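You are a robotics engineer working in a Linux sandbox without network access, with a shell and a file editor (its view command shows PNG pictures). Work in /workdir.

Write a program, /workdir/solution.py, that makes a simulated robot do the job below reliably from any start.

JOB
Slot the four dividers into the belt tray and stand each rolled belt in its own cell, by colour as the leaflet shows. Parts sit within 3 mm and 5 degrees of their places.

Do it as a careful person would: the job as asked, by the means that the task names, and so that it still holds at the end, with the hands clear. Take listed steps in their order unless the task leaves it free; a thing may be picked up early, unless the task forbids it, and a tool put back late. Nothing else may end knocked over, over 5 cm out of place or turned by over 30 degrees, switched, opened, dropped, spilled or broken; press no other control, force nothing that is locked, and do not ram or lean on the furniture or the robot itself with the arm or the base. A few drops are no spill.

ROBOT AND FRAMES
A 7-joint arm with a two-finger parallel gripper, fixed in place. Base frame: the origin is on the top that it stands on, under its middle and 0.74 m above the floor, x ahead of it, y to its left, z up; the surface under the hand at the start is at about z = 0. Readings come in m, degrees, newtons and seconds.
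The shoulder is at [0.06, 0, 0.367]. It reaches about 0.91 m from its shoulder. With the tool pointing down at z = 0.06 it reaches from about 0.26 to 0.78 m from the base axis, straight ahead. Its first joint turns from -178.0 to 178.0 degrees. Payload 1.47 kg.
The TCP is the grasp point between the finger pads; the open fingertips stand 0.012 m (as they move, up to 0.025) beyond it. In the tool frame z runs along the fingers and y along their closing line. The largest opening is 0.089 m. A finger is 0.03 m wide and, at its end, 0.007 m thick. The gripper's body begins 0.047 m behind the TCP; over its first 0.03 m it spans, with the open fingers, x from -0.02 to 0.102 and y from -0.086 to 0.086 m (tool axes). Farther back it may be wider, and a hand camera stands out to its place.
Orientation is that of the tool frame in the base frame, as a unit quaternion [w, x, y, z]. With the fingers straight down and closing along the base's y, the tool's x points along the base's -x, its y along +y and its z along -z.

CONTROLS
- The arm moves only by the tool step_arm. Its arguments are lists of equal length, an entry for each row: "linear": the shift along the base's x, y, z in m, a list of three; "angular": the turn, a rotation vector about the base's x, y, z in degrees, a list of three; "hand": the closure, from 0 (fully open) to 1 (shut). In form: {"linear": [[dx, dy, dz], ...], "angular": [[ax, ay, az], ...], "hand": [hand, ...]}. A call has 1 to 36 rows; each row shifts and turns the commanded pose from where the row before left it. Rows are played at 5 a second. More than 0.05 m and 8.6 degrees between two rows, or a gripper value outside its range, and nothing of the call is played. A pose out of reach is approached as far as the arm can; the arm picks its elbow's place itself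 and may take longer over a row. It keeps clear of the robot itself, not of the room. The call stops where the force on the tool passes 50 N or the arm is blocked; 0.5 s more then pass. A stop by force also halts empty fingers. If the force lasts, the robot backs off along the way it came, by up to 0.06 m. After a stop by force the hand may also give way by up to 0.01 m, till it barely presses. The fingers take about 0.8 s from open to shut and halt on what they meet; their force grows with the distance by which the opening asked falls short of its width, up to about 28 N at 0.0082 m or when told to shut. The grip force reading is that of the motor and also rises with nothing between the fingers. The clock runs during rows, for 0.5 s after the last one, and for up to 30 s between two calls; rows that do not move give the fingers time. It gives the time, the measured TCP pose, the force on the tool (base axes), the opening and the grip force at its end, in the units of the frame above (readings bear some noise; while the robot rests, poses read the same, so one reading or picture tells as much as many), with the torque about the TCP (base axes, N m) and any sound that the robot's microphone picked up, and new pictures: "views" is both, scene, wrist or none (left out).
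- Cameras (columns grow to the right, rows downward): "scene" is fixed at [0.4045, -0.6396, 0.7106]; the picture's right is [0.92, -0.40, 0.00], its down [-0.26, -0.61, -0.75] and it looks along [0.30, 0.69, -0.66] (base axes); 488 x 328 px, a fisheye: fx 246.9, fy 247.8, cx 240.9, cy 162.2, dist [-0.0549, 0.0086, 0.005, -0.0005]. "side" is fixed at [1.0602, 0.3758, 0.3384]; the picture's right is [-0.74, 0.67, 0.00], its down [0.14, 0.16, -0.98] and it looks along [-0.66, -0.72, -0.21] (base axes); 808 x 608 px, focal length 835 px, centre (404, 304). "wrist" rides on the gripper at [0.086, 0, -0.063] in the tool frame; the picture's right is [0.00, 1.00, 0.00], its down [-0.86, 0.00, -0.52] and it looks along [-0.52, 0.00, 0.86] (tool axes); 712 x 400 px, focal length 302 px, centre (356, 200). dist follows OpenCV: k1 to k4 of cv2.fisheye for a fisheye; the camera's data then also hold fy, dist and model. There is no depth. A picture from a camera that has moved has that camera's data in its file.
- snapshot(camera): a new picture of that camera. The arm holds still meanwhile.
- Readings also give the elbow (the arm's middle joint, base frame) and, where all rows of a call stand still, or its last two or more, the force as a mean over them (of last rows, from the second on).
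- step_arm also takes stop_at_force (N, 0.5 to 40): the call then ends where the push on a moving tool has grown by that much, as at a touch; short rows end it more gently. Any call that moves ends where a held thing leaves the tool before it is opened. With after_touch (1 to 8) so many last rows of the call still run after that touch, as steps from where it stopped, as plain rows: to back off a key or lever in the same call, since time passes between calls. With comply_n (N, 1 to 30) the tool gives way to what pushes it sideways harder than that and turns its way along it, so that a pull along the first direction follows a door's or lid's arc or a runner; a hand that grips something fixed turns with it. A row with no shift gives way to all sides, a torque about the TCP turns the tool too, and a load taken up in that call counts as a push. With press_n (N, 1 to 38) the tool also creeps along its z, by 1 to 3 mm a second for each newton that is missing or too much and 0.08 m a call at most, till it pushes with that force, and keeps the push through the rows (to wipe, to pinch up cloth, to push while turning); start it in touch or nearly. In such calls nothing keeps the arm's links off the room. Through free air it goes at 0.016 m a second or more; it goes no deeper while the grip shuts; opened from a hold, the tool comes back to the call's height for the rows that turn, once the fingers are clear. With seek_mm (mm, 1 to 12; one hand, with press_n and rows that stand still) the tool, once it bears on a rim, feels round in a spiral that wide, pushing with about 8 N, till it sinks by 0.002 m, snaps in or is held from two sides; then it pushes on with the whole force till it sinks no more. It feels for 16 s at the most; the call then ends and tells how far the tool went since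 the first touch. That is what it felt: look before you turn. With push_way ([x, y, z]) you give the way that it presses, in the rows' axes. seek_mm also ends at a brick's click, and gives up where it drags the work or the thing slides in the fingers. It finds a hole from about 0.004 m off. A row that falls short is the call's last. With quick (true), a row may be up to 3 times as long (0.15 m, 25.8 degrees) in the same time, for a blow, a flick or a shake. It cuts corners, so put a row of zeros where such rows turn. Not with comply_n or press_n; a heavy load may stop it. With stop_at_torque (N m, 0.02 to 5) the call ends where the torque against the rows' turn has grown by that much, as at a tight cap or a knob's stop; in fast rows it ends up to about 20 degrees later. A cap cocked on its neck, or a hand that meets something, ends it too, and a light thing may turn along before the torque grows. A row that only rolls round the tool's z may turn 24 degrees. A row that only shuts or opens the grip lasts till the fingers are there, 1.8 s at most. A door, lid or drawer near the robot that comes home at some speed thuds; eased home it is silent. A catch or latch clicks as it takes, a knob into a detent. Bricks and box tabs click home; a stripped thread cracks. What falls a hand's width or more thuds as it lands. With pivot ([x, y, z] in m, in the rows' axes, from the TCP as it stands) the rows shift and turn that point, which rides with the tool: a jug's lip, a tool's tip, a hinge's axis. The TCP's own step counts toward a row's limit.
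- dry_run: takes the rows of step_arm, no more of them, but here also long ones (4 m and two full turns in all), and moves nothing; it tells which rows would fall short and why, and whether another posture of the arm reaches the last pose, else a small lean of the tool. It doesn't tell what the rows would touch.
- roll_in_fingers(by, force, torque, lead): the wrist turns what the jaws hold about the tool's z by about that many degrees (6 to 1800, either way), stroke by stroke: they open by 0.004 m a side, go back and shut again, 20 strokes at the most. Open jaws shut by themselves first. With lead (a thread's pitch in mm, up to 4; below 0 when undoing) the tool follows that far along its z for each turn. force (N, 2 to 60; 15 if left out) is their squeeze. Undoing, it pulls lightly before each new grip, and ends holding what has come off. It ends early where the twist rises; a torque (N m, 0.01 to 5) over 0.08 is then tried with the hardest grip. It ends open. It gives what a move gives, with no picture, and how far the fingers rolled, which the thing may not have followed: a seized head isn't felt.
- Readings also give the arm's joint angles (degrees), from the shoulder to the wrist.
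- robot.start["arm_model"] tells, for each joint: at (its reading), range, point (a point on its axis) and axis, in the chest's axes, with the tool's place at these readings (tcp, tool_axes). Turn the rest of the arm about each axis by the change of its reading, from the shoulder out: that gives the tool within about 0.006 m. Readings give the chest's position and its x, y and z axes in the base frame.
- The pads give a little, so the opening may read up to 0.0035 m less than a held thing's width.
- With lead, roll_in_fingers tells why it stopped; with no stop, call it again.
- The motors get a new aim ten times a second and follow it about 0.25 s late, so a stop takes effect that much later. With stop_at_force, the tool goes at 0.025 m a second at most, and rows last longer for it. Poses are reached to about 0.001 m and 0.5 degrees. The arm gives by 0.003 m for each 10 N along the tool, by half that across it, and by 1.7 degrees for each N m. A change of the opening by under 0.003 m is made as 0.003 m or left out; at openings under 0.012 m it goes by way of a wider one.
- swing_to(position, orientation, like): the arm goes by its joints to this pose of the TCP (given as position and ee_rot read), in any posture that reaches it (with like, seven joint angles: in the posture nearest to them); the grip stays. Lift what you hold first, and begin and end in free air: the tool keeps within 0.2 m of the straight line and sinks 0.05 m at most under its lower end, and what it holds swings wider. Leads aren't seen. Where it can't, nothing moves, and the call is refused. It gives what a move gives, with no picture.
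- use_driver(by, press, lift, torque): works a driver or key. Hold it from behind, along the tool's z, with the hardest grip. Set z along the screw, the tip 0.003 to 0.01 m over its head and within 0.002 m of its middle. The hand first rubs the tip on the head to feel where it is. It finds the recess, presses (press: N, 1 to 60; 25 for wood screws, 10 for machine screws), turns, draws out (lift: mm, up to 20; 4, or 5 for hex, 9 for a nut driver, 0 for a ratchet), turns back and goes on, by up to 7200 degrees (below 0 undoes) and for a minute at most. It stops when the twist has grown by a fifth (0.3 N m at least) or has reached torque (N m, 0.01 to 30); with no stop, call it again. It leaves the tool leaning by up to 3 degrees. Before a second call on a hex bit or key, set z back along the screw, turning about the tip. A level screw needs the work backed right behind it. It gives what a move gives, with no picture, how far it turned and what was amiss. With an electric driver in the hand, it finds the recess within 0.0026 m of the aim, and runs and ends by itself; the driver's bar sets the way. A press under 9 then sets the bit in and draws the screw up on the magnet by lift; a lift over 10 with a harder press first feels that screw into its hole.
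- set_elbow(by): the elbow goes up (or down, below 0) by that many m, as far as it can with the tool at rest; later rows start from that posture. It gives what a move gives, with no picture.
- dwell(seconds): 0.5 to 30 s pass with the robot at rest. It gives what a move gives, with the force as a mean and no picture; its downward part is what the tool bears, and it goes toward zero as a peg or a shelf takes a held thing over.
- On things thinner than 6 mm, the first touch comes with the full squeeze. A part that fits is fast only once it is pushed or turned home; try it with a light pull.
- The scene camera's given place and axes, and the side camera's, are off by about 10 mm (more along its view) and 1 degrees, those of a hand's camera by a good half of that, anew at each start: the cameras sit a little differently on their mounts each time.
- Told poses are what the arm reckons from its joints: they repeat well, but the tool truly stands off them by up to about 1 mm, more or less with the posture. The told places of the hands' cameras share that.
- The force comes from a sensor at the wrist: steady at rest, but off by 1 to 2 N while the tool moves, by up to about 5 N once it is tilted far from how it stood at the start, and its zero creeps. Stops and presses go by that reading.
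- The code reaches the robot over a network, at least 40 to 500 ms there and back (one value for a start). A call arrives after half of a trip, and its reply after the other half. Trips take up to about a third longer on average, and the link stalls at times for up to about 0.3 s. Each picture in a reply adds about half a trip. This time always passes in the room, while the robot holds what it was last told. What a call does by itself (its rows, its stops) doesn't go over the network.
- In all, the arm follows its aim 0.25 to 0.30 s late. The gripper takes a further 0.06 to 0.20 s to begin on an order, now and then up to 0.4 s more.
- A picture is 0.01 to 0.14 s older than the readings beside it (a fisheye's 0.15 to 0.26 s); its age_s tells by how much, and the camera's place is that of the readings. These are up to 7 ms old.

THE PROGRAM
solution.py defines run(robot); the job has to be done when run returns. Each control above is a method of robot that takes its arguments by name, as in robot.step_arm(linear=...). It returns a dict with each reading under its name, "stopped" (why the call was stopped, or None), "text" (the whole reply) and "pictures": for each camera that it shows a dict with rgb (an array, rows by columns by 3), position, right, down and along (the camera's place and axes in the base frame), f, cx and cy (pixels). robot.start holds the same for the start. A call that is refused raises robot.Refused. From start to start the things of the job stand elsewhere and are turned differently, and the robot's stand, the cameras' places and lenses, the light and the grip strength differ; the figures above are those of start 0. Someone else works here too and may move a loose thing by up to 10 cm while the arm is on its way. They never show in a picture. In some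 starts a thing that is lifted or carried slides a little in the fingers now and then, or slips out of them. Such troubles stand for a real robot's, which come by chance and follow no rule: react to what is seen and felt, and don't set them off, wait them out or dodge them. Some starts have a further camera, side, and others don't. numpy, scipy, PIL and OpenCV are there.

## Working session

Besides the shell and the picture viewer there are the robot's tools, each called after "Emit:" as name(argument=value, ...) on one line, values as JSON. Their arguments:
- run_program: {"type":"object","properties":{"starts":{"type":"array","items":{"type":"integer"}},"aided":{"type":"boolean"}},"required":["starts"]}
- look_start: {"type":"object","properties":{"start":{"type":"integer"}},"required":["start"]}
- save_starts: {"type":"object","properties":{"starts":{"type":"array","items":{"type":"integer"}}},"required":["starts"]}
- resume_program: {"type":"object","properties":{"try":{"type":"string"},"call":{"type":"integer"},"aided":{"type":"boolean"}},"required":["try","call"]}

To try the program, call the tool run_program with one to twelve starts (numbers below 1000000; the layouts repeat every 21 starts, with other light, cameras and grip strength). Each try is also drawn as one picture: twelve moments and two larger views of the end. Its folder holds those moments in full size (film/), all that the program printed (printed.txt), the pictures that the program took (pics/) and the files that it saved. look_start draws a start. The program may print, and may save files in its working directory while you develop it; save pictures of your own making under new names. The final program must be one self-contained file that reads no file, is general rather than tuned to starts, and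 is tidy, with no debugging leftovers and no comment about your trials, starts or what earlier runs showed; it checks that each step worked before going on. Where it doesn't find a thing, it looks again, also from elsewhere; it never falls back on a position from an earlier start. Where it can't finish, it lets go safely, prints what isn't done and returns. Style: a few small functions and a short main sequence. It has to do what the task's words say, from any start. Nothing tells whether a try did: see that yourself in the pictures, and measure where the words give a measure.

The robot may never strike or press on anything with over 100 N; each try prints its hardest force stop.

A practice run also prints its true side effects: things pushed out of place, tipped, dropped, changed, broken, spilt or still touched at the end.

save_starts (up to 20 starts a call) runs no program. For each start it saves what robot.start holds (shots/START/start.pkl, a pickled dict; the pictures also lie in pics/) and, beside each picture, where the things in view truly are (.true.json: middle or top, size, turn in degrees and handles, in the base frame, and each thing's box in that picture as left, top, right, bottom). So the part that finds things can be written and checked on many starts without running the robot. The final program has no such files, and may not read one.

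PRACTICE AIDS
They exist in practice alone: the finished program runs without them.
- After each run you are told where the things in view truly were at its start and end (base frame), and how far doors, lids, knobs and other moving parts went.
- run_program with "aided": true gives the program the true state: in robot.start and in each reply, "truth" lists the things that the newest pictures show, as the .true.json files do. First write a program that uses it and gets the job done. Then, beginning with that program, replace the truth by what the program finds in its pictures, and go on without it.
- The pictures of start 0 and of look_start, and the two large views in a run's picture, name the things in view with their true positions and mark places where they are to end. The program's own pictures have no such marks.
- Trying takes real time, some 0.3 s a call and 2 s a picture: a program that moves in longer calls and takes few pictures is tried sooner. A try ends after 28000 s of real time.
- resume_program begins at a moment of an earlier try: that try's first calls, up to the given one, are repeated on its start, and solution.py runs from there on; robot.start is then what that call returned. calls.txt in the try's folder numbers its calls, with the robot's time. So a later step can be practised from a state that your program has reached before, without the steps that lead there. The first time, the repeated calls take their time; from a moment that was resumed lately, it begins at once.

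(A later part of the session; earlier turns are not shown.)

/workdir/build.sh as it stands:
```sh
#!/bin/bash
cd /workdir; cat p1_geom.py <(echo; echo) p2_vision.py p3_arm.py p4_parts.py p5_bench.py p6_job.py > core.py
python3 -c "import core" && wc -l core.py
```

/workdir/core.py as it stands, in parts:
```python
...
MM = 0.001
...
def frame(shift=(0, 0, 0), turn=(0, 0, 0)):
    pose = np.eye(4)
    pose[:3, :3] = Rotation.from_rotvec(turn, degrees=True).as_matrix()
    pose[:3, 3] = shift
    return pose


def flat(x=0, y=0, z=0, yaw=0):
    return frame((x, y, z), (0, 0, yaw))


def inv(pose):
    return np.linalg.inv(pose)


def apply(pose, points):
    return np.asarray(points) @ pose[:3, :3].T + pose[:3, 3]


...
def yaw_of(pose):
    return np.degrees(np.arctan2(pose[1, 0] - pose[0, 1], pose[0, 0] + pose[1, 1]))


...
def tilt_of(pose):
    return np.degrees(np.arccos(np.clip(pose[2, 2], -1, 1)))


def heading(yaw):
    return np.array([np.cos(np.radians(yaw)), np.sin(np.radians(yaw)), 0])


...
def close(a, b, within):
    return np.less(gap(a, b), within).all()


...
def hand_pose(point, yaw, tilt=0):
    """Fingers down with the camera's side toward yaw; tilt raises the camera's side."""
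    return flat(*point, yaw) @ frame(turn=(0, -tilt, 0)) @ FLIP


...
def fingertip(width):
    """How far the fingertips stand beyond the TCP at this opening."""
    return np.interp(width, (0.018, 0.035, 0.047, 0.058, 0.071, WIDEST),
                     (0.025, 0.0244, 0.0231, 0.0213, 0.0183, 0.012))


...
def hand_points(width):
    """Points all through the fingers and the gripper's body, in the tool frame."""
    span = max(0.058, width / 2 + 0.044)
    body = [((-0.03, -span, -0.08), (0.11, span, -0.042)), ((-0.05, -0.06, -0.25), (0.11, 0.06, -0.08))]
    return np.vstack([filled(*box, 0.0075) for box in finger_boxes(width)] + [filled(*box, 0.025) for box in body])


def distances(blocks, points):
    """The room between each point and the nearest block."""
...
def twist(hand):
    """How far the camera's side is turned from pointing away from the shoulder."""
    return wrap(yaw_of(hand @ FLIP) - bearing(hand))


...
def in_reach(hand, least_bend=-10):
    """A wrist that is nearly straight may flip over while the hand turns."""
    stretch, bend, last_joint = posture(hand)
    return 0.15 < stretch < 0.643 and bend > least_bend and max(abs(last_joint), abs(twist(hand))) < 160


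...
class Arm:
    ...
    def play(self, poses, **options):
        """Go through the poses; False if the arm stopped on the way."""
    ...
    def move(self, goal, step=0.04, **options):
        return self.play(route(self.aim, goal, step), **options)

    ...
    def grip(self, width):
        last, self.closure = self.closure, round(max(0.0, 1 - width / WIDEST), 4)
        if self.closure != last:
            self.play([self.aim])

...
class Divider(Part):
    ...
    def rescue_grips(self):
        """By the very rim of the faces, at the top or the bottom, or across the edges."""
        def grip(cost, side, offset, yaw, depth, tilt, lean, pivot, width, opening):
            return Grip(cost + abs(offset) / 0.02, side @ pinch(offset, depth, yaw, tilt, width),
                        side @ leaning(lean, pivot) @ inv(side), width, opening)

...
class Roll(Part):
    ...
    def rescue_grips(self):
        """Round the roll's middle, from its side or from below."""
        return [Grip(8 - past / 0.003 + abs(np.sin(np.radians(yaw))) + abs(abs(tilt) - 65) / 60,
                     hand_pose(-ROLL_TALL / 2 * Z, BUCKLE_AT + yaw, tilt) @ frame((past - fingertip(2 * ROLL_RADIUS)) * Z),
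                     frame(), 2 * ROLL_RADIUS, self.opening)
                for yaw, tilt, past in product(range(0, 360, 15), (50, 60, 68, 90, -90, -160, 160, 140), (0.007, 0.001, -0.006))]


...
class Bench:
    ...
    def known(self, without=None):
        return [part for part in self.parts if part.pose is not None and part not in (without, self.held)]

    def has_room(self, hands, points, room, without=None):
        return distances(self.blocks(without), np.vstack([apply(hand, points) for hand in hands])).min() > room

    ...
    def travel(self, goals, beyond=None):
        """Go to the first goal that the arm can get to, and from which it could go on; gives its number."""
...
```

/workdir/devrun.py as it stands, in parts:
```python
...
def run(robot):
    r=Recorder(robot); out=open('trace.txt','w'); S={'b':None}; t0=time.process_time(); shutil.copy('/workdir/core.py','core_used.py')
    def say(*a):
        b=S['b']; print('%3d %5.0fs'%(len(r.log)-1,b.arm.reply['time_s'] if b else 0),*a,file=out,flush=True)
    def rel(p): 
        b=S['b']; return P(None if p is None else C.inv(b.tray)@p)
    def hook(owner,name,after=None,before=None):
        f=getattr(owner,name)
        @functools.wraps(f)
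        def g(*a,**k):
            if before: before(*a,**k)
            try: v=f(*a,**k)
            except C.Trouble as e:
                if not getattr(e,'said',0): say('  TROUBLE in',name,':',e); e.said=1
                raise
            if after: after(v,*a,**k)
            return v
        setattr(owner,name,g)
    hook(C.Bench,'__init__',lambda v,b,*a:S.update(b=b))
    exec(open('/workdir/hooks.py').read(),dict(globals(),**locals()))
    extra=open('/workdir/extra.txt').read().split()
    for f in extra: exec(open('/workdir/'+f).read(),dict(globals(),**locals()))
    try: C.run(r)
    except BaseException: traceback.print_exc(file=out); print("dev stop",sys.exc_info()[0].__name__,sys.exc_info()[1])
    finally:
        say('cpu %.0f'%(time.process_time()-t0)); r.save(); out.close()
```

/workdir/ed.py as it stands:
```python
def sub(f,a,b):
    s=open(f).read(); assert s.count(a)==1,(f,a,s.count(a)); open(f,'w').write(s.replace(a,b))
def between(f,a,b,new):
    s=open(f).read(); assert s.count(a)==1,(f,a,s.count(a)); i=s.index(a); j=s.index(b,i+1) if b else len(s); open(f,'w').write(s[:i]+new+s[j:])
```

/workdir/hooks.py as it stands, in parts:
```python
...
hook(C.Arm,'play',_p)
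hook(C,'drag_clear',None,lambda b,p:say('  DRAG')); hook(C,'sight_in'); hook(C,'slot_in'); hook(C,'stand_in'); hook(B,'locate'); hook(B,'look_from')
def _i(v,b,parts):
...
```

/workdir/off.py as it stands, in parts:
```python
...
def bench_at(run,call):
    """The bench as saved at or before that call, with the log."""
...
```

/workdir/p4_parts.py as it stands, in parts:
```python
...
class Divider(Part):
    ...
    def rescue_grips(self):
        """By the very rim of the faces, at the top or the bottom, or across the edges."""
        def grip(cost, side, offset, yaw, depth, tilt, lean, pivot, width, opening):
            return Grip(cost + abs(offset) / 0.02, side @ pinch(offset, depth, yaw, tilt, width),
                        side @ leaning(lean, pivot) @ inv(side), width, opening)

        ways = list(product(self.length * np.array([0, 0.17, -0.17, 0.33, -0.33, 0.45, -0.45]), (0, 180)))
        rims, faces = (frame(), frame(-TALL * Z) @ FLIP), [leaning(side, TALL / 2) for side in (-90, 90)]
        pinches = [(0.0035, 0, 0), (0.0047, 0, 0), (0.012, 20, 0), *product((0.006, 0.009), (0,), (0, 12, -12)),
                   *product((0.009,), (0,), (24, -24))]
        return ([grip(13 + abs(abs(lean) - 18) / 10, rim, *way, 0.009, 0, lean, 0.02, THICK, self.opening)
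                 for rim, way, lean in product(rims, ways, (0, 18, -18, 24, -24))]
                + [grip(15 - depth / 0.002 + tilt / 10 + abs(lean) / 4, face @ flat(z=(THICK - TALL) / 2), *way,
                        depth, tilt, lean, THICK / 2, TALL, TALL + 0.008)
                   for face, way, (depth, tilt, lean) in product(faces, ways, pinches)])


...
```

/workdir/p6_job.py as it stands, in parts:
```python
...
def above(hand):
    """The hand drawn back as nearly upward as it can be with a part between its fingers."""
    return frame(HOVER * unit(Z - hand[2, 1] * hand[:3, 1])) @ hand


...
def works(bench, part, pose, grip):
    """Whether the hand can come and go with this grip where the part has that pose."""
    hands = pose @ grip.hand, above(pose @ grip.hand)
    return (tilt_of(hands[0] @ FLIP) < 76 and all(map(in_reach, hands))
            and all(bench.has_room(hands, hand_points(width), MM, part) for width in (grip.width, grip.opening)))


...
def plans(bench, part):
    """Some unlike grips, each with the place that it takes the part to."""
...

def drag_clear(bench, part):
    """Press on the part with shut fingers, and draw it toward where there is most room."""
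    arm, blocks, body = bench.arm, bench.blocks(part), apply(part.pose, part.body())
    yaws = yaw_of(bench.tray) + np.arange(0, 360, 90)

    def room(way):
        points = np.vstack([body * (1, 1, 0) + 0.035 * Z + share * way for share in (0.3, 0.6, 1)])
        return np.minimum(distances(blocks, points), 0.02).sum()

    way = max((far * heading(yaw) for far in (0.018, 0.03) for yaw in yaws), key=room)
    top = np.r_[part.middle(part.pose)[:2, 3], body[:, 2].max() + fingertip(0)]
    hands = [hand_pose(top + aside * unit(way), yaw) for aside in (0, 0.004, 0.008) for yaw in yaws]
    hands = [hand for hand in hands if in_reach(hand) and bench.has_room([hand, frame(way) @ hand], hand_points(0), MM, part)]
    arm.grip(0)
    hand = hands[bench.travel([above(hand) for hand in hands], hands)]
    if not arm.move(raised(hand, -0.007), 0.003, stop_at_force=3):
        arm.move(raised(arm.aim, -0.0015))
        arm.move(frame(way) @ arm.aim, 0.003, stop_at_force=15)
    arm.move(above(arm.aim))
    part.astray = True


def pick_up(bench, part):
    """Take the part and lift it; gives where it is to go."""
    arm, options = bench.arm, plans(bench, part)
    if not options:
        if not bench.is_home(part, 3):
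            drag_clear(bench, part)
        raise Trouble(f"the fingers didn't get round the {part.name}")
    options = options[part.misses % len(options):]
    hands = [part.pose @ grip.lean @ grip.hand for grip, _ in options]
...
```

```bash
cd /workdir; sed -n 1,48p runs/020_start399/trace.txt | cut -c1-150
```

```text
  2    87s   unwind [-39.3, -23.5, -1.0, 136.9, -0.8, 41.5, 0.9]
  3    88s find_tray [417.7 -262.0 0.0 y179.8 t0.0]
 18   107s calibrate [419.9 -255.8 0.0 y-179.9 t0.0] [-4.27 -0.34 -5.47] [-0.35 -0.22 -0.37]
 22   121s leaflet [0.8 33.8 0.0 y0.0 t0.0] ['pur', 'bro', 'red', 'yel', 'whi', 'gre', 'blu']
 22   121s stock lon[18 80] lef[-190   89] mid[-240   89] rig[-290   89] pur[205  36] bro[-292  -74] red[179 132] yel[240 -54] whi[281 140] gre[314  4
 22   121s == PART long divider 
 26   142s   measure long divider [19.3 80.6 39.0 y-179.8 t0.0] q0.86
 26   142s   plans 0
 26   142s   DRAG
 35   163s     play False 3 dz 6.4 [-0.5, -0.1, 0.7] [0.01, -0.02, 0.0] stopped in row 20: the force on the tool changed b
 37   166s     play True 15 dz 0.4 [-0.3, 0.5, 0.4] [-0.06, -0.05, 0.0] 
 38   168s   TROUBLE in pick_up : the fingers didn't get round the long divider
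 38   168s == PART long divider astray
 43   176s   sight [18.7 95.9 30.0 y-179.7 t0.0]
 52   198s   PIN True 4 [18.8 110.9 13.8 y-179.7 t91.5] astray q0.76 TRUE d[ 0.2 -0.7  0.1] tilt 90 yaw -0
 52   198s   plans 0
 52   198s   DRAG
 56   227s     play False 3 dz 6.1 [-0.2, 0.1, 0.4] [-0.02, -0.03, 0.0] stopped in row 20: the force on the tool changed b
 58   230s     play False 15 dz 1.1 [-0.8, 0.6, 3.3] [0.03, 0.05, 0.0] stopped in row 8: the force on the tool changed by
 59   231s   TROUBLE in pick_up : the fingers didn't get round the long divider
 59   231s == PART long divider astray
 64   239s   sight [18.8 97.6 30.0 y0.2 t0.0]
 73   262s   PIN True 4 [18.8 110.9 14.1 y0.3 t90.2] astray q0.77 TRUE d[ 0.2 -0.8  0.2] tilt 90 yaw -0
 73   262s   plans 0
 73   262s   DRAG
 77   290s     play False 3 dz 6.0 [0.1, -0.1, 0.5] [0.0, 0.02, 0.0] stopped in row 19: the force on the tool changed b
 79   294s     play True 15 dz 0.1 [-0.1, 0.5, 0.0] [-0.09, -0.01, 0.0] 
 80   295s   TROUBLE in pick_up : the fingers didn't get round the long divider
 80   295s == PART long divider astray
 85   303s   sight [18.9 96.8 30.0 y-179.8 t0.0]
 94   329s   PIN True 4 [18.8 110.1 13.9 y-179.7 t91.3] astray q0.76 TRUE d[ 0.2 -0.9  0.2] tilt 90 yaw -0
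 94   329s   plans 0
 94   329s   DRAG
 98   360s     play False 3 dz 5.7 [-0.3, 0.2, 0.2] [-0.04, -0.03, -0.01] stopped in row 20: the force on the tool changed b
100   363s     play False 15 dz 1.8 [-0.9, -1.1, 2.3] [-0.08, -0.05, 0.0] stopped in row 5: the force on the tool changed by
101   364s   TROUBLE in pick_up : the fingers didn't get round the long divider
101   364s == PART long divider astray
106   372s   sight [18.6 96.7 30.0 y-179.8 t0.0]
115   397s   PIN True 4 [18.9 110.1 14.1 y-179.7 t91.3] astray q0.77 TRUE d[ 0.2 -1.   0.4] tilt 90 yaw -0
115   397s   plans 0
115   397s   DRAG
119   427s     play False 3 dz 5.4 [-0.2, 0.0, 0.1] [-0.02, -0.02, 0.01] stopped in row 18: the force on the tool changed b
121   431s     play True 15 dz 0.3 [-0.4, 0.0, 0.0] [-0.02, -0.06, 0.0] 
122   432s   TROUBLE in pick_up : the fingers didn't get round the long divider
122   432s == PART long divider astray
127   440s   sight [19.0 95.9 30.0 y-179.8 t0.0]
136   466s   PIN True 4 [19.0 109.0 13.8 y-179.6 t92.7] astray q0.77 TRUE d[ 0.  -0.9  0.5] tilt 90 yaw -0
136   466s   plans 0
```

```bash
cd /workdir && python3 - <<'EOF'
from ed import *
between('p6_job.py','def drag_clear(','def pick_up(','''def pushes(bench, part):
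    """Ways for the shut fingers to push the part to where they get round it: the hand's poses from start to end."""
    body, blocks = apply(part.pose, part.body()), bench.blocks(part)
    middle, grips = body.mean(0), [grip for grip in part.rescue_grips() if tilt_of(grip.lean) < 1]

    def hits(shift):
        return np.sum(distances(blocks, body + shift + 0.003 * Z) <= 0)

    for far, yaw in product((0.025, 0.05, 0.075, 0.1), yaw_of(bench.tray) + np.arange(0, 360, 90)):
        way, steps = heading(yaw), np.arange(0, far + 0.009, 0.003)
        if (max(hits(step * way) for step in steps) <= hits(0)
                and any(works(bench, part, frame(far * way) @ part.pose, grip) for grip in grips)):
            behind = middle * (1, 1, 0) + way * (((body - middle) @ way).min() - 0.02)
            for depth, aside, turn in product((0.011, 0.0045, 0.003), (0, 0.004, -0.004), (0, 180)):
                start = behind + aside * np.cross(Z, way) + Z * (body[:, 2].max() - depth + fingertip(0))
                hands = [hand_pose(start + step * way, yaw + turn) for step in steps]
                if in_reach(hands[0]) and in_reach(hands[-1]) and bench.has_room(hands[::4], hand_points(0), MM, part):
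                    yield hands
                    break


def push_clear(bench, part):
    arm, ways = bench.arm, list(islice(pushes(bench, part), 2))
    arm.grip(0)
    hands = ways[bench.travel([above(hands[0]) for hands in ways], [hands[0] for hands in ways])]
    if arm.move(hands[0], 0.005, stop_at_force=6) or close(arm.tool, hands[0], (0.0025, 2)):
        arm.play(hands, stop_at_force=6)
    arm.move(above(arm.aim))
    part.astray = True


''')
sub('p6_job.py','            drag_clear(bench, part)','            push_clear(bench, part)')
sub('hooks.py',"hook(C,'drag_clear',None,lambda b,p:say('  DRAG'))","hook(C,'push_clear',None,lambda b,p:say('  PUSH'))")
EOF
./build.sh; cat > t41.py <<'EOF'
from off import *
for call in (26,52):
    b=bench_at('020_start399',call); p=b.part('long'); t0=time.process_time()
    for h in islice(pushes(b,p),2): print(call,apply(inv(b.tray),[h[0][:3,3],h[-1][:3,3]])*1000,twist(h[0]),time.process_time()-t0)
b=bench_at('020_start399',52); p=b.part('long')
for x,y in ((0,92),(0,89.5),(-10,95)):
    p.pose=b.tray@flat(x*MM,(y+14)*MM,0.014)@frame(turn=-90*X); t0=time.process_time(); print(x,y,len(plans(b,p)))
    for h in islice(pushes(b,p),2): print(apply(inv(b.tray),[h[0][:3,3],h[-1][:3,3]]).ravel()*1000,time.process_time()-t0)
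EOF
python3 t41.py
```

```text
1501 core.py
0 92 0
0 89.5 0
-10 95 0
```

```bash
cd /workdir && cat > t42.py <<'EOF'
from off import *
for call in (26,52):
    b=bench_at('020_start399',call); p=b.part('long'); print(call,inv(b.tray)@p.pose[:,3],tilt_of(p.pose))
    body, blocks = apply(p.pose, p.body()), b.blocks(p); grips=[g for g in p.rescue_grips() if tilt_of(g.lean)<1]
    for yaw in yaw_of(b.tray)+np.arange(0,360,90):
        way=heading(yaw); print(round(yaw-yaw_of(b.tray)),[int(np.sum(distances(blocks,body+s*way+0.003*Z)<=0)) for s in (0,.02,.04,.06)],[sum(works(b,p,frame(f*way)@p.pose,g) for g in grips) for f in (.025,.05,.075)])
    print([(q.name[:3],(inv(b.tray)@q.pose[:,3])[:3]) for q in b.known()])
EOF
python3 t42.py
```

```text
26 [0.02 0.08 0.04 1.  ] 8.537736462515939e-07
0 [4, 4, 4, 2] [np.int64(2), np.int64(2), np.int64(0)]
90 [4, 0, 6, 6] [np.int64(12), np.int64(12), np.int64(12)]
180 [4, 4, 4, 2] [np.int64(0), np.int64(0), np.int64(0)]
270 [4, 32, 32, 32] [np.int64(0), np.int64(12), np.int64(12)]
[('lon', array([0.02, 0.08, 0.04])), ('lef', array([-0.19,  0.09,  0.04])), ('mid', array([-0.24,  0.09,  0.04])), ('rig', array([-0.29,  0.09,  0.04])), ('pur', array([0.21, 0.04, 0.05])), ('bro', array([-0.29, -0.07,  0.05])), ('red', array([0.18, 0.13, 0.05])), ('yel', array([ 0.24, -0.05,  0.05])), ('whi', array([0.28, 0.14, 0.05])), ('gre', array([0.31, 0.05, 0.05])), ('blu', array([-0.2 , -0.08,  0.05]))]
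52 [0.02 0.11 0.01 1.  ] 91.45174883059812
0 [2, 4, 4, 3] [np.int64(0), np.int64(0), np.int64(0)]
90 [2, 4, 4, 2] [np.int64(12), np.int64(12), np.int64(0)]
180 [2, 2, 2, 1] [np.int64(0), np.int64(0), np.int64(0)]
270 [2, 21, 58, 45] [np.int64(0), np.int64(0), np.int64(0)]
[('lon', array([0.02, 0.11, 0.01])), ('lef', array([-0.19,  0.09,  0.04])), ('mid', array([-0.24,  0.09,  0.04])), ('rig', array([-0.29,  0.09,  0.04])), ('pur', array([0.21, 0.04, 0.05])), ('bro', array([-0.29, -0.07,  0.05])), ('red', array([0.18, 0.13, 0.05])), ('yel', array([ 0.24, -0.05,  0.05])), ('whi', array([0.28, 0.14, 0.05])), ('gre', array([0.31, 0.05, 0.05])), ('blu', array([-0.2 , -0.08,  0.05]))]
```

```bash
cd /workdir && python3 - <<'EOF'
from ed import *
s=open('t41.py').read().replace("p=b.part('long')","p=b.part('long'); b.feet[:2]=[Block(b.tray@flat(x,.14,FOOT_TOP),(0.01,0.011),0) for x in (-.102,.102)]"); open('t41.py','w').write(s)
EOF
python3 t41.py; cat > exp_feet.py <<'EOF'
def _f(v,b,*a): b.feet[:2]=[C.Block(b.tray@C.flat(x,.14,C.FOOT_TOP),(0.01,0.011),0) for x in (-.102,.102)]
hook(C.Bench,'take_stock',_f)
class Stop(BaseException): pass
def _s(v,b,parts): raise Stop()
hook(C,'inspect',_s)
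EOF
```

```text
26 [[-139.24   84.59   53.  ]
 [-106.24   84.59   53.  ]] -145.6407831050818 0.08843975799999992
26 [[-139.24   84.59   53.  ]
 [ -82.24   84.59   53.  ]] -145.6407831050818 0.20900836099999998
0 92 0
0 89.5 0
-10 95 0
```

```bash
cd /workdir && python3 - <<'EOF'
from ed import *
sub('p4_parts.py','ways = list(product(self.length * np.array([0, 0.17, -0.17, 0.33, -0.33, 0.45, -0.45]), (0, 180)))',
'''shares = np.array([0, 0.17, 0.33, 0.42, 0.485])
        ways = list(product(self.length * np.r_[shares, -shares[1:]], (0, 180)))''')
sub('p6_job.py','product((0.025, 0.05, 0.075, 0.1), yaw_of','product(np.arange(0.02, 0.11, 0.01), yaw_of')
EOF
./build.sh; python3 t41.py
```

```text
1502 core.py
26 [[-139.24   84.59   53.  ]
 [-112.24   84.59   53.  ]] -145.6407831050818 0.09194276099999998
26 [[-139.24   84.59   53.  ]
 [-103.24   84.59   53.  ]] -145.6407831050818 0.29665946600000004
0 92 0
0 89.5 0
[158.5  89.5  37.5 122.5  89.5  37.5] 1.915710603
-10 95 0
[148.5  95.   37.5 121.5  95.   37.5] 1.2858641100000003
```

```bash
cd /workdir && python3 - <<'EOF'
from ed import *
sub('p6_job.py','product((0.011, 0.0045, 0.003), (0, 0.004, -0.004), (0, 180))','product((0.011, 0.0045, 0.003), MM * np.array([0, 2, -2, 4, -4, 7, -7]), (0, 180))')
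EOF
./build.sh; python3 t41.py; echo exp_feet.py > extra.txt
```

```text
1502 core.py
26 [[-139.24   84.59   53.  ]
 [-112.24   84.59   53.  ]] -145.6407831050818 0.10546866100000007
26 [[-139.24   84.59   53.  ]
 [-103.24   84.59   53.  ]] -145.6407831050818 0.42235580500000003
52 [[177.42  89.88  38.06]
 [120.42  89.88  38.06]] 62.261306763079006 1.228122365
0 92 0
[158.5  90.   37.5 122.5  90.   37.5] 1.537979393
0 89.5 0
[158.5  89.5  37.5 122.5  89.5  37.5] 1.8050057190000004
-10 95 0
[148.5  95.   37.5 121.5  95.   37.5] 1.2957496860000006
```

Emit:
resume_program(try="019_start399", call=40, aided=true)

```text
start 399: the program ran to its end; ended at 477 s after 155 calls; force stops 0; side effects: none; picture: runs/021_start399/film.png
truly, at the start (base frame, m): long divider middle [0.42, -0.395, 0.025], turned 180.0 degrees; short divider middle [0.61, -0.345, 0.025], turned -90.0 degrees; short divider middle [0.66, -0.345, 0.025], turned -90.0 degrees; short divider middle [0.71, -0.345, 0.025], turned -90.0 degrees; purple belt roll middle [0.215, -0.288, 0.029], turned 120.0 degrees; brown belt roll middle [0.715, -0.181, 0.029], turned 24.0 degrees; red belt roll middle [0.238, -0.387, 0.029], turned -169.0 degrees; yellow belt roll middle [0.181, -0.198, 0.029], turned 97.0 degrees; blue belt roll middle [0.611, -0.168, 0.029], turned -173.0 degrees; green belt roll middle [0.105, -0.299, 0.029], turned 130.0 degrees; white belt roll middle [0.135, -0.398, 0.029], turned -110.0 degrees; belt tray middle [0.42, -0.255, 0.028], turned 180.0 degrees; belt board middle [0.42, -0.29, 0.01], turned 180.0 degrees
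truly, at the end (base frame, m): long divider middle [0.401, -0.336, 0.025], turned -180.0 degrees; short divider middle [0.61, -0.345, 0.025], turned -90.0 degrees; short divider middle [0.66, -0.345, 0.025], turned -90.0 degrees; short divider middle [0.71, -0.345, 0.025], turned -90.0 degrees; purple belt roll middle [0.215, -0.288, 0.029], turned 120.0 degrees; brown belt roll middle [0.715, -0.181, 0.029], turned 24.0 degrees; red belt roll middle [0.238, -0.387, 0.029], turned -169.0 degrees; yellow belt roll middle [0.181, -0.198, 0.029], turned 97.0 degrees; blue belt roll middle [0.611, -0.168, 0.029], turned -173.0 degrees; green belt roll middle [0.105, -0.299, 0.029], turned 130.0 degrees; white belt roll middle [0.135, -0.398, 0.029], turned -110.0 degrees; belt tray middle [0.42, -0.255, 0.028], turned -180.0 degrees; belt board middle [0.42, -0.29, 0.01], turned 180.0 degrees; leaflet middle [0.42, -0.535, 0.133], turned 180.0 degrees
Going on, as the fingers didn't get round the long divider.
Going on, as the fingers didn't get round the long divider.
Going on, as the fingers didn't get round the long divider.
Going on, as the fingers didn't get round the long divider.
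Going on, as the fingers didn't get round the long divider.
Going on, as the fingers didn't get round the long divider.
dev stop Stop
```

```bash
cd /workdir && ls && tail -60 runs/021_start399/trace.txt
```

```text
__pycache__
build.sh
cal0.py
calset.pkl
core.py
core_012.py
core_013.py
core_016.py
dev.py
dev_solution.py
devrun.py
ed.py
exp_drop.py
exp_feet.py
exp_rec.py
extra.txt
found.pkl
geo.py
hooks.py
mkcal.py
mkset.py
mounts.pkl
o0.txt
off.py
p1_geom.py
p2_vision.py
p3_arm.py
p4_old.py
p4_parts.py
p5_bench.py
p5_old.py
p6_job.py
p6_old.py
pics
rec.py
rect0.py
rect1.py
rect2.py
rect3.py
rollset.pkl
runs
shots
slides.py
solution.py
start0
summary.txt
t1.py
t10.py
t11.py
t12.py
t13.py
t14.py
t15.py
t16.py
t17.py
t18.py
t19.py
t2.py
t20.py
t21.py
t22.py
t23.py
t24.py
t25.py
t26.py
t27.py
t28.py
t29.py
t3.py
t30.py
t31.py
t32.py
t33.py
t34.py
t35.py
t36.py
t37.py
t38.py
t39.py
t4.py
t40.py
t41.py
t42.py
t5.py
t6.py
t7.py
t8.py
t9.py
tr.py
truth_util.py
v
x0.npy
 36   156s == PART long divider astray
 42   165s   sight [20.6 80.5 30.0 y-179.8 t0.0]
 51   186s   PIN True 4 [19.0 80.5 39.9 y-179.8 t1.1]  q0.78 TRUE d[ 0.3 -0.2  0.9] tilt 0 yaw -0
 51   186s   plans 0
 51   186s   PUSH
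 55   212s     play False 6 dz 7.6 [-0.9, 0.1, 1.2] [0.07, -0.06, 0.0] stopped in row 11: the force on the tool changed b
 56   213s   TROUBLE in pick_up : the fingers didn't get round the long divider
 56   213s == PART long divider astray
 62   223s   sight [7.7 80.2 30.0 y-179.8 t0.0]
 71   244s   PIN True 4 [19.2 80.5 39.5 y-179.8 t1.1]  q0.77 TRUE d[ 0.  -0.2  0.5] tilt 0 yaw -0
 71   244s   plans 0
 71   244s   PUSH
 75   270s     play False 6 dz 7.9 [-0.6, 0.1, 1.2] [0.0, 0.01, 0.01] stopped in row 11: the force on the tool changed b
 76   271s   TROUBLE in pick_up : the fingers didn't get round the long divider
 76   271s == PART long divider astray
 81   279s   sight None
 84   292s   sight [36.1 81.1 30.0 y179.9 t0.0]
 98   320s   PIN True 4 [19.1 80.8 40.1 y-179.8 t0.9]  q0.76 TRUE d[ 0.2 -0.6  1.1] tilt 0 yaw -0
 98   320s   plans 0
 98   320s   PUSH
102   346s     play False 6 dz 7.3 [-0.5, 0.2, 0.5] [-0.04, -0.09, 0.0] stopped in row 11: the force on the tool changed b
103   347s   TROUBLE in pick_up : the fingers didn't get round the long divider
103   347s == PART long divider astray
108   355s   sight [20.5 80.6 30.0 y-179.9 t0.0]
118   377s   PIN True 4 [19.1 80.7 39.8 y-179.8 t1.0]  q0.79 TRUE d[ 0.1 -0.4  0.8] tilt 0 yaw -0
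118   377s   plans 0
118   377s   PUSH
123   404s     play False 6 dz 8.2 [-0.3, 0.3, 0.6] [-0.04, -0.04, 0.0] stopped in row 10: the force on the tool changed b
124   405s   TROUBLE in pick_up : the fingers didn't get round the long divider
124   405s == PART long divider astray
129   413s   sight [14.0 80.3 30.0 y-179.8 t0.0]
139   435s   PIN True 4 [19.2 80.6 39.8 y-179.8 t1.1]  q0.77 TRUE d[ 0.  -0.3  0.8] tilt 0 yaw -0
139   435s   plans 0
139   435s   PUSH
145   462s     play False 6 dz 8.3 [-0.5, -0.1, 0.3] [0.05, -0.02, 0.01] stopped in row 10: the force on the tool changed b
146   464s   TROUBLE in pick_up : the fingers didn't get round the long divider
155   477s   tray True [419.9 -256.3 0.2 y-179.8 t0.0] q0.87
155   477s   inspect long divider [-19.2  -80.16  -5.45] [ 1.07 -0.02  0.15] OFF
Traceback (most recent call last):
  File "/workdir/devrun.py", line 32, in run
    try: C.run(r)
         ~~~~~^^^
  File "/workdir/core.py", line 1499, in run
    elif not all(fill(bench, bench.parts[:count]) for count in (1, 4, len(bench.parts))):
             ~~~^^^^^^^^^^^^^^^^^^^^^^^^^^^^^^^^^^^^^^^^^^^^^^^^^^^^^^^^^^^^^^^^^^^^^^^^
  File "/workdir/core.py", line 1499, in <genexpr>
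    elif not all(fill(bench, bench.parts[:count]) for count in (1, 4, len(bench.parts))):
                 ~~~~^^^^^^^^^^^^^^^^^^^^^^^^^^^^
  File "/workdir/core.py", line 1483, in fill
    if persist(inspect, bench, parts, tries=3) and all(map(bench.is_home, parts)):
       ~~~~~~~^^^^^^^^^^^^^^^^^^^^^^^^^^^^^^^^
  File "/workdir/core.py", line 1470, in persist
    step(*arguments)
    ~~~~^^^^^^^^^^^^
  File "/workdir/devrun.py", line 25, in g
    if after: after(v,*a,**k)
              ~~~~~^^^^^^^^^^
  File "<string>", line 4, in _s
devrun.Stop
155   477s cpu 138
```

```bash
cd /workdir && cat p6_job.py 2>/dev/null || ls p*
```

```text
# ---------------------------------------------------------------- the job

HOVER = 0.05
SPARE_SPOTS = ([(x, y, BOARD_TOP) for x, y in ((0, 0.068), (0, 0.125), (0.21, 0.07), (-0.22, -0.06), (0.22, -0.04))]
               + [(x, -0.2, 0) for x in (0, -0.1, 0.1, -0.2, 0.2)])
NUDGES = MM * np.array([(0, 0), (0, 0), (0.7, 0), (-0.7, 0)])


def above(hand):
    """The hand drawn back as nearly upward as it can be with a part between its fingers."""
    return frame(HOVER * unit(Z - hand[2, 1] * hand[:3, 1])) @ hand


def spare_places(bench, part, turns=(frame(),)):
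    """Free places on the table where the part can be put down, turned like this and then any way round."""
    places, body = [], part.body()
    for (x, y, floor), yaw, turn in product(SPARE_SPOTS, range(0, 360, 90), turns):
        spot, turned = bench.board @ flat(x, y, floor, yaw), apply(turn, body)
        if bench.has_room([raised(spot, 0.0085)], turned * (1, 1, 0), 0.008, part):
            places.append(raised(spot, -turned[:, 2].min()) @ turn)
    return places


def works(bench, part, pose, grip):
    """Whether the hand can come and go with this grip where the part has that pose."""
    hands = pose @ grip.hand, above(pose @ grip.hand)
    return (tilt_of(hands[0] @ FLIP) < 76 and all(map(in_reach, hands))
            and all(bench.has_room(hands, hand_points(width), MM, part) for width in (grip.width, grip.opening)))


def destinations(bench, part):
    """Lists of places for the part, the best first: seated, upright, to be taken up from its top, or just turned."""
    yield [raised(bench.tray @ seat, part.drop) for seat in part.seats]
    yield spare_places(bench, part)
    if part.astray:
        turned = spare_places(bench, part, part.half_turns)
        righting = [grip for grip in part.rescue_grips() if tilt_of(grip.hand @ FLIP) < 70]
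        yield [place for place in [bench.tray @ ledge for ledge in part.ledges] + turned
               if any(works(bench, part, place @ grip.lean, grip) for grip in righting)]
        yield turned


def plans(bench, part):
    """Some unlike grips, each with the place that it takes the part to."""
    def cost(grip):
        hand = part.pose @ grip.lean @ grip.hand
        return grip.cost + 60 * max(0, 0.17 - posture(hand)[0]) + max(0, tilt_of(hand @ FLIP) - 40) / 30

    def usable(grips):
        return sorted((grip for grip in grips if works(bench, part, part.pose @ grip.lean, grip)), key=cost)

    grips, found = usable(part.grips()), []
    if part.astray or not grips:
        grips += usable(part.rescue_grips())
    for places in destinations(bench, part):
        most = len(found) + 4
        for grip in grips:
            if len(found) < most and all(gap(grip.lean @ grip.hand, other.lean @ other.hand)[1] > 14 for other, _ in found):
                handiest = sorted(places, key=lambda place: abs(twist(place @ grip.hand)))
                found += islice(((grip, place) for place in handiest if works(bench, part, place, grip)), 1)
        if len(found) > 1:
            break
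    return found


def pushes(bench, part):
    """Ways for the shut fingers to push the part to where they get round it: the hand's poses from start to end."""
    body, blocks = apply(part.pose, part.body()), bench.blocks(part)
    middle, grips = body.mean(0), [grip for grip in part.rescue_grips() if tilt_of(grip.lean) < 1]

    def hits(shift):
        return np.sum(distances(blocks, body + shift + 0.003 * Z) <= 0)

    for far, yaw in product(np.arange(0.02, 0.11, 0.01), yaw_of(bench.tray) + np.arange(0, 360, 90)):
        way, steps = heading(yaw), np.arange(0, far + 0.009, 0.003)
        if (max(hits(step * way) for step in steps) <= hits(0)
                and any(works(bench, part, frame(far * way) @ part.pose, grip) for grip in grips)):
            behind = middle * (1, 1, 0) + way * (((body - middle) @ way).min() - 0.02)
            for depth, aside, turn in product((0.011, 0.0045, 0.003), MM * np.array([0, 2, -2, 4, -4, 7, -7]), (0, 180)):
                start = behind + aside * np.cross(Z, way) + Z * (body[:, 2].max() - depth + fingertip(0))
                hands = [hand_pose(start + step * way, yaw + turn) for step in steps]
                if in_reach(hands[0]) and in_reach(hands[-1]) and bench.has_room(hands[::4], hand_points(0), MM, part):
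                    yield hands
                    break


def push_clear(bench, part):
    arm, ways = bench.arm, list(islice(pushes(bench, part), 2))
    arm.grip(0)
    hands = ways[bench.travel([above(hands[0]) for hands in ways], [hands[0] for hands in ways])]
    if arm.move(hands[0], 0.005, stop_at_force=6) or close(arm.tool, hands[0], (0.0025, 2)):
        arm.play(hands, stop_at_force=6)
    arm.move(above(arm.aim))
    part.astray = True


def pick_up(bench, part):
    """Take the part and lift it; gives where it is to go."""
    arm, options = bench.arm, plans(bench, part)
    if not options:
        if not bench.is_home(part, 3):
            push_clear(bench, part)
        raise Trouble(f"the fingers didn't get round the {part.name}")
    options = options[part.misses % len(options):]
    hands = [part.pose @ grip.lean @ grip.hand for grip, _ in options]
    grip, place = options[bench.travel([above(hand) for hand in hands], hands)]
    arm.grip(grip.opening)
    if not part.astray:
        found = part.near(arm.look(), part.pose)
        if found.quality < 0.45:
            raise Trouble(f"the {part.name} has moved")
        part.pose = found.pose
    hand = part.pose @ grip.lean @ grip.hand
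    arm.move(above(hand))
    reached = arm.move(hand, 0.005, stop_at_force=6) or close(arm.tool, hand, (0.0025, 2))
    if reached:
        arm.grip(0)
    if not reached or not -0.004 < arm.width - grip.width < 0.008:
        arm.grip(grip.opening)
        arm.move(above(hand))
        part.misses += 1
        raise Trouble(f"the fingers missed the {part.name}")
    bench.held, bench.grip, bench.grasp = part, grip, grip.hand
    arm.move(raised(hand, HOVER), 0.01)
    bench.check_grip()
    return place


def sight_in(bench, part, seat):
    """Hover over the seat and measure the held part and the tray; gives the hand's pose for setting it down."""
    arm = bench.arm
    for _ in range(2):
        views, hand = [], bench.tray @ seat @ bench.grasp
        for back in part.backs:
            hover = frame((HOVER + part.drop) * Z - back * heading(yaw_of(hand @ FLIP))) @ hand
            if close(arm.aim, hover, (0.05, 15)):
                arm.move(hover, 0.02)
            else:
                bench.travel([hover])
            views.append(arm.look())
        bench.check_grip()
        found = part.in_hand(views, bench.grasp)
        if found.quality > 0.4:
            bench.grasp = inv(found.pose)
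            if bench.track_tray([view.without([apply(view.tool @ found.pose, part.body())]) for view in views]):
                return bench.tray @ seat @ bench.grasp
    raise Trouble(f"the {part.name} and the tray aren't to be seen together")


def slot_in(bench, divider, seat):
    """Lower the divider into its grooves, feeling for them, and press it home."""
    arm = bench.arm
    for nudge in NUDGES:
        goal = sight_in(bench, divider, seat) @ inv(bench.grasp) @ flat(*nudge) @ bench.grasp
        arm.settle(raised(goal, TALL + 0.008))
        goal = frame(arm.aim[:3, 3] - raised(goal, TALL + 0.008)[:3, 3]) @ goal
        if arm.move(raised(goal, TALL - 0.004), 0.0015, stop_at_force=3):
            arm.move(raised(goal, -0.003), 0.002, stop_at_force=8)
            if arm.tool[2, 3] < goal[2, 3] + 0.007:
                return
        arm.rise_to(goal[2, 3] + HOVER, 0.01)
    raise Trouble(f"the {divider.name} doesn't go in")


def stand_in(bench, roll, seat):
    """Lower the roll into its cell until the fingertips are just over the rim."""
    arm = bench.arm
    for _ in range(3):
        goal = sight_in(bench, roll, seat @ flat(yaw=-roll.release_turn))
        goal = raised(goal, max(-MM, TRAY_TOP + MM - apply(goal, hand_points(bench.grip.width))[:, 2].min()))
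        arm.move(raised(goal, 0.035))
        if arm.move(raised(goal, 0.008), 0.005, stop_at_force=4):
            arm.move(goal, 0.002, stop_at_force=4)
        if arm.tool[2, 3] < goal[2, 3] + 0.006:
            return
        arm.rise_to(goal[2, 3] + HOVER, 0.01)
    raise Trouble(f"the {roll.name} doesn't go down")


def let_go(bench):
    arm, part = bench.arm, bench.held
    bench.check_grip()
    arm.grip(bench.grip.opening)
    bench.held = None
    bench.note(part, arm.tool @ inv(bench.grasp), (0.015, 10))
    arm.move(above(arm.aim), 0.015)


def put_down(bench, places):
    """Lower what is held until it touches, at one of the places if the hand gets there, else where it came from."""
    arm, part = bench.arm, bench.held
    hands = [place @ bench.grasp for place in places[:5] + [part.pose]]
    with suppress(Trouble):
        bench.travel([raised(hand, 0.03) for hand in hands], hands)
    if bench.held:
        lowest = apply(arm.aim @ inv(bench.grasp), part.body())[:, 2].min()
        arm.move(raised(arm.aim, -lowest - 0.006), 0.002, stop_at_force=6)
        let_go(bench)


def seat_held(bench, part, seat):
    """Put the held part into its seat and see how it stands; if it doesn't go in, put it aside."""
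    try:
        (slot_in if isinstance(part, Divider) else stand_in)(bench, part, seat)
    except Trouble:
        if bench.held:
            put_down(bench, [place for place in spare_places(bench, part) if works(bench, part, place, bench.grip)])
        bench.check_tray()
        raise
    let_go(bench)
    view = bench.arm.look()
    bench.track_tray([view])
    bench.verify(part, bench.measure(part, view))


def put_home(bench, part):
    """Take the part to its seat, or a step on its way there."""
    bench.arm.grip(part.opening)
    bench.locate(part)
    if bench.is_home(part):
        return
    place = pick_up(bench, part)
    if close(place, part.seat_like(place, bench.tray), (0.015, 1)):
        seat_held(bench, part, inv(bench.tray) @ part.seat_like(place, bench.tray))
    else:
        put_down(bench, [place])
    if not bench.is_home(part):
        raise Trouble(f"the {part.name} isn't in its place yet")


def inspect(bench, parts):
    """Measure the tray and these parts in it from two sides."""
    spot = apply(bench.tray, TRAY_TOP * Z)
    facing = yaw_of(bench.tray) + 45 + 90 * round(wrap(bearing(bench.tray) - yaw_of(bench.tray) - 90) / 90)
    views = [bench.look_from(camera_on(spot, facing + turn, far, tilt) for far in (0.22, 0.28) for tilt in (20, 0, 31))
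             for turn in (0, 90)]
    if not bench.track_tray(views):
        bench.find_tray()
        raise Trouble("the tray has moved")
    for part in parts:
        if bench.is_home(part, 3):
            shape = roll_top_edges if isinstance(part, Roll) else part.edges
            found = fit(views, shape, part.pose, part.in_cell, (6, 4, 3, 2, 2))
            bench.verify(part, found.pose if found.quality > 0.4 else None)


def persist(step, *arguments, tries):
    """Try the step until it works; False if it never does."""
    for _ in range(tries):
        try:
            step(*arguments)
            return True
        except Trouble as trouble:
            print(f"Going on, as {trouble}.")
    return False


def fill(bench, parts):
    """Put these parts home, again if need be; True once they are seen to sit right."""
    for _ in range(4):
        for part in parts:
            if not bench.is_home(part):
                persist(put_home, bench, part, tries=6)
        if persist(inspect, bench, parts, tries=3) and all(map(bench.is_home, parts)):
            return True
    return False


def survey(bench):
    bench.find_tray()
    overview = bench.calibrate()
    bench.read_leaflet(overview)
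    bench.take_stock(overview)


def run(robot):
    bench = Bench(Arm(robot))
    if not persist(survey, bench, tries=3):
        print("Not done: nothing is placed, as the tray and its leaflet weren't made out.")
    elif not all(fill(bench, bench.parts[:count]) for count in (1, 4, len(bench.parts))):
        left = [part.name for part in bench.parts if not bench.is_home(part)]
        print(f"Not done: {', '.join(left) or 'the last check'}.")
    bench.arm.rise_to(CRUISE)
```

```bash
cd /workdir && cat tr.py; python tr.py runs/021_start399 51 57 long 2>&1 | cut -c1-260 | head -30
```

```text
from off import *
# tr.py RUN FROM TO KEY... : calls with the truth of the named things
run,a,b=sys.argv[1],int(sys.argv[2]),int(sys.argv[3]); log,M=load(run)
for i in range(a,b+1):
    n,k,r=log[i]
    if n=='dry_run': continue
    T=told_pose(r); s='%d %s n%d [%.0f %.0f %.0f y%.0f t%.0f] w%.1f F%s %s'%(i,n[:6],len(k.get('hand',[])),*(T[:3,3]*1000),yaw_of(T@FLIP),tilt_of(T@FLIP),r['gripper_width']*1000,r['ft_force'],(r.get('stopped') or '')[:40])
    if r.get('pictures'): s+=' '+' '.join('%s%s y%s t%s'%(t['name'][:5],(np.array(t['centre'])*1000).astype(int),t['yaw'],t['tilt']) for t in r.get('truth',[]) if any(q in t['name'] for q in sys.argv[4:]))
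    print(s)
Traceback (most recent call last):
  File "/workdir/tr.py", line 3, in <module>
    run,a,b=sys.argv[1],int(sys.argv[2]),int(sys.argv[3]); log,M=load(run)
                                                                 ~~~~^^^^^
  File "/workdir/off.py", line 27, in load
    log=pickle.load(open(f'/workdir/runs/{run}/log.pkl','rb'))
                    ~~~~^^^^^^^^^^^^^^^^^^^^^^^^^^^^^^^^^^^^^
FileNotFoundError: [Errno 2] No such file or directory: '/workdir/runs/runs/021_start399/log.pkl'
```

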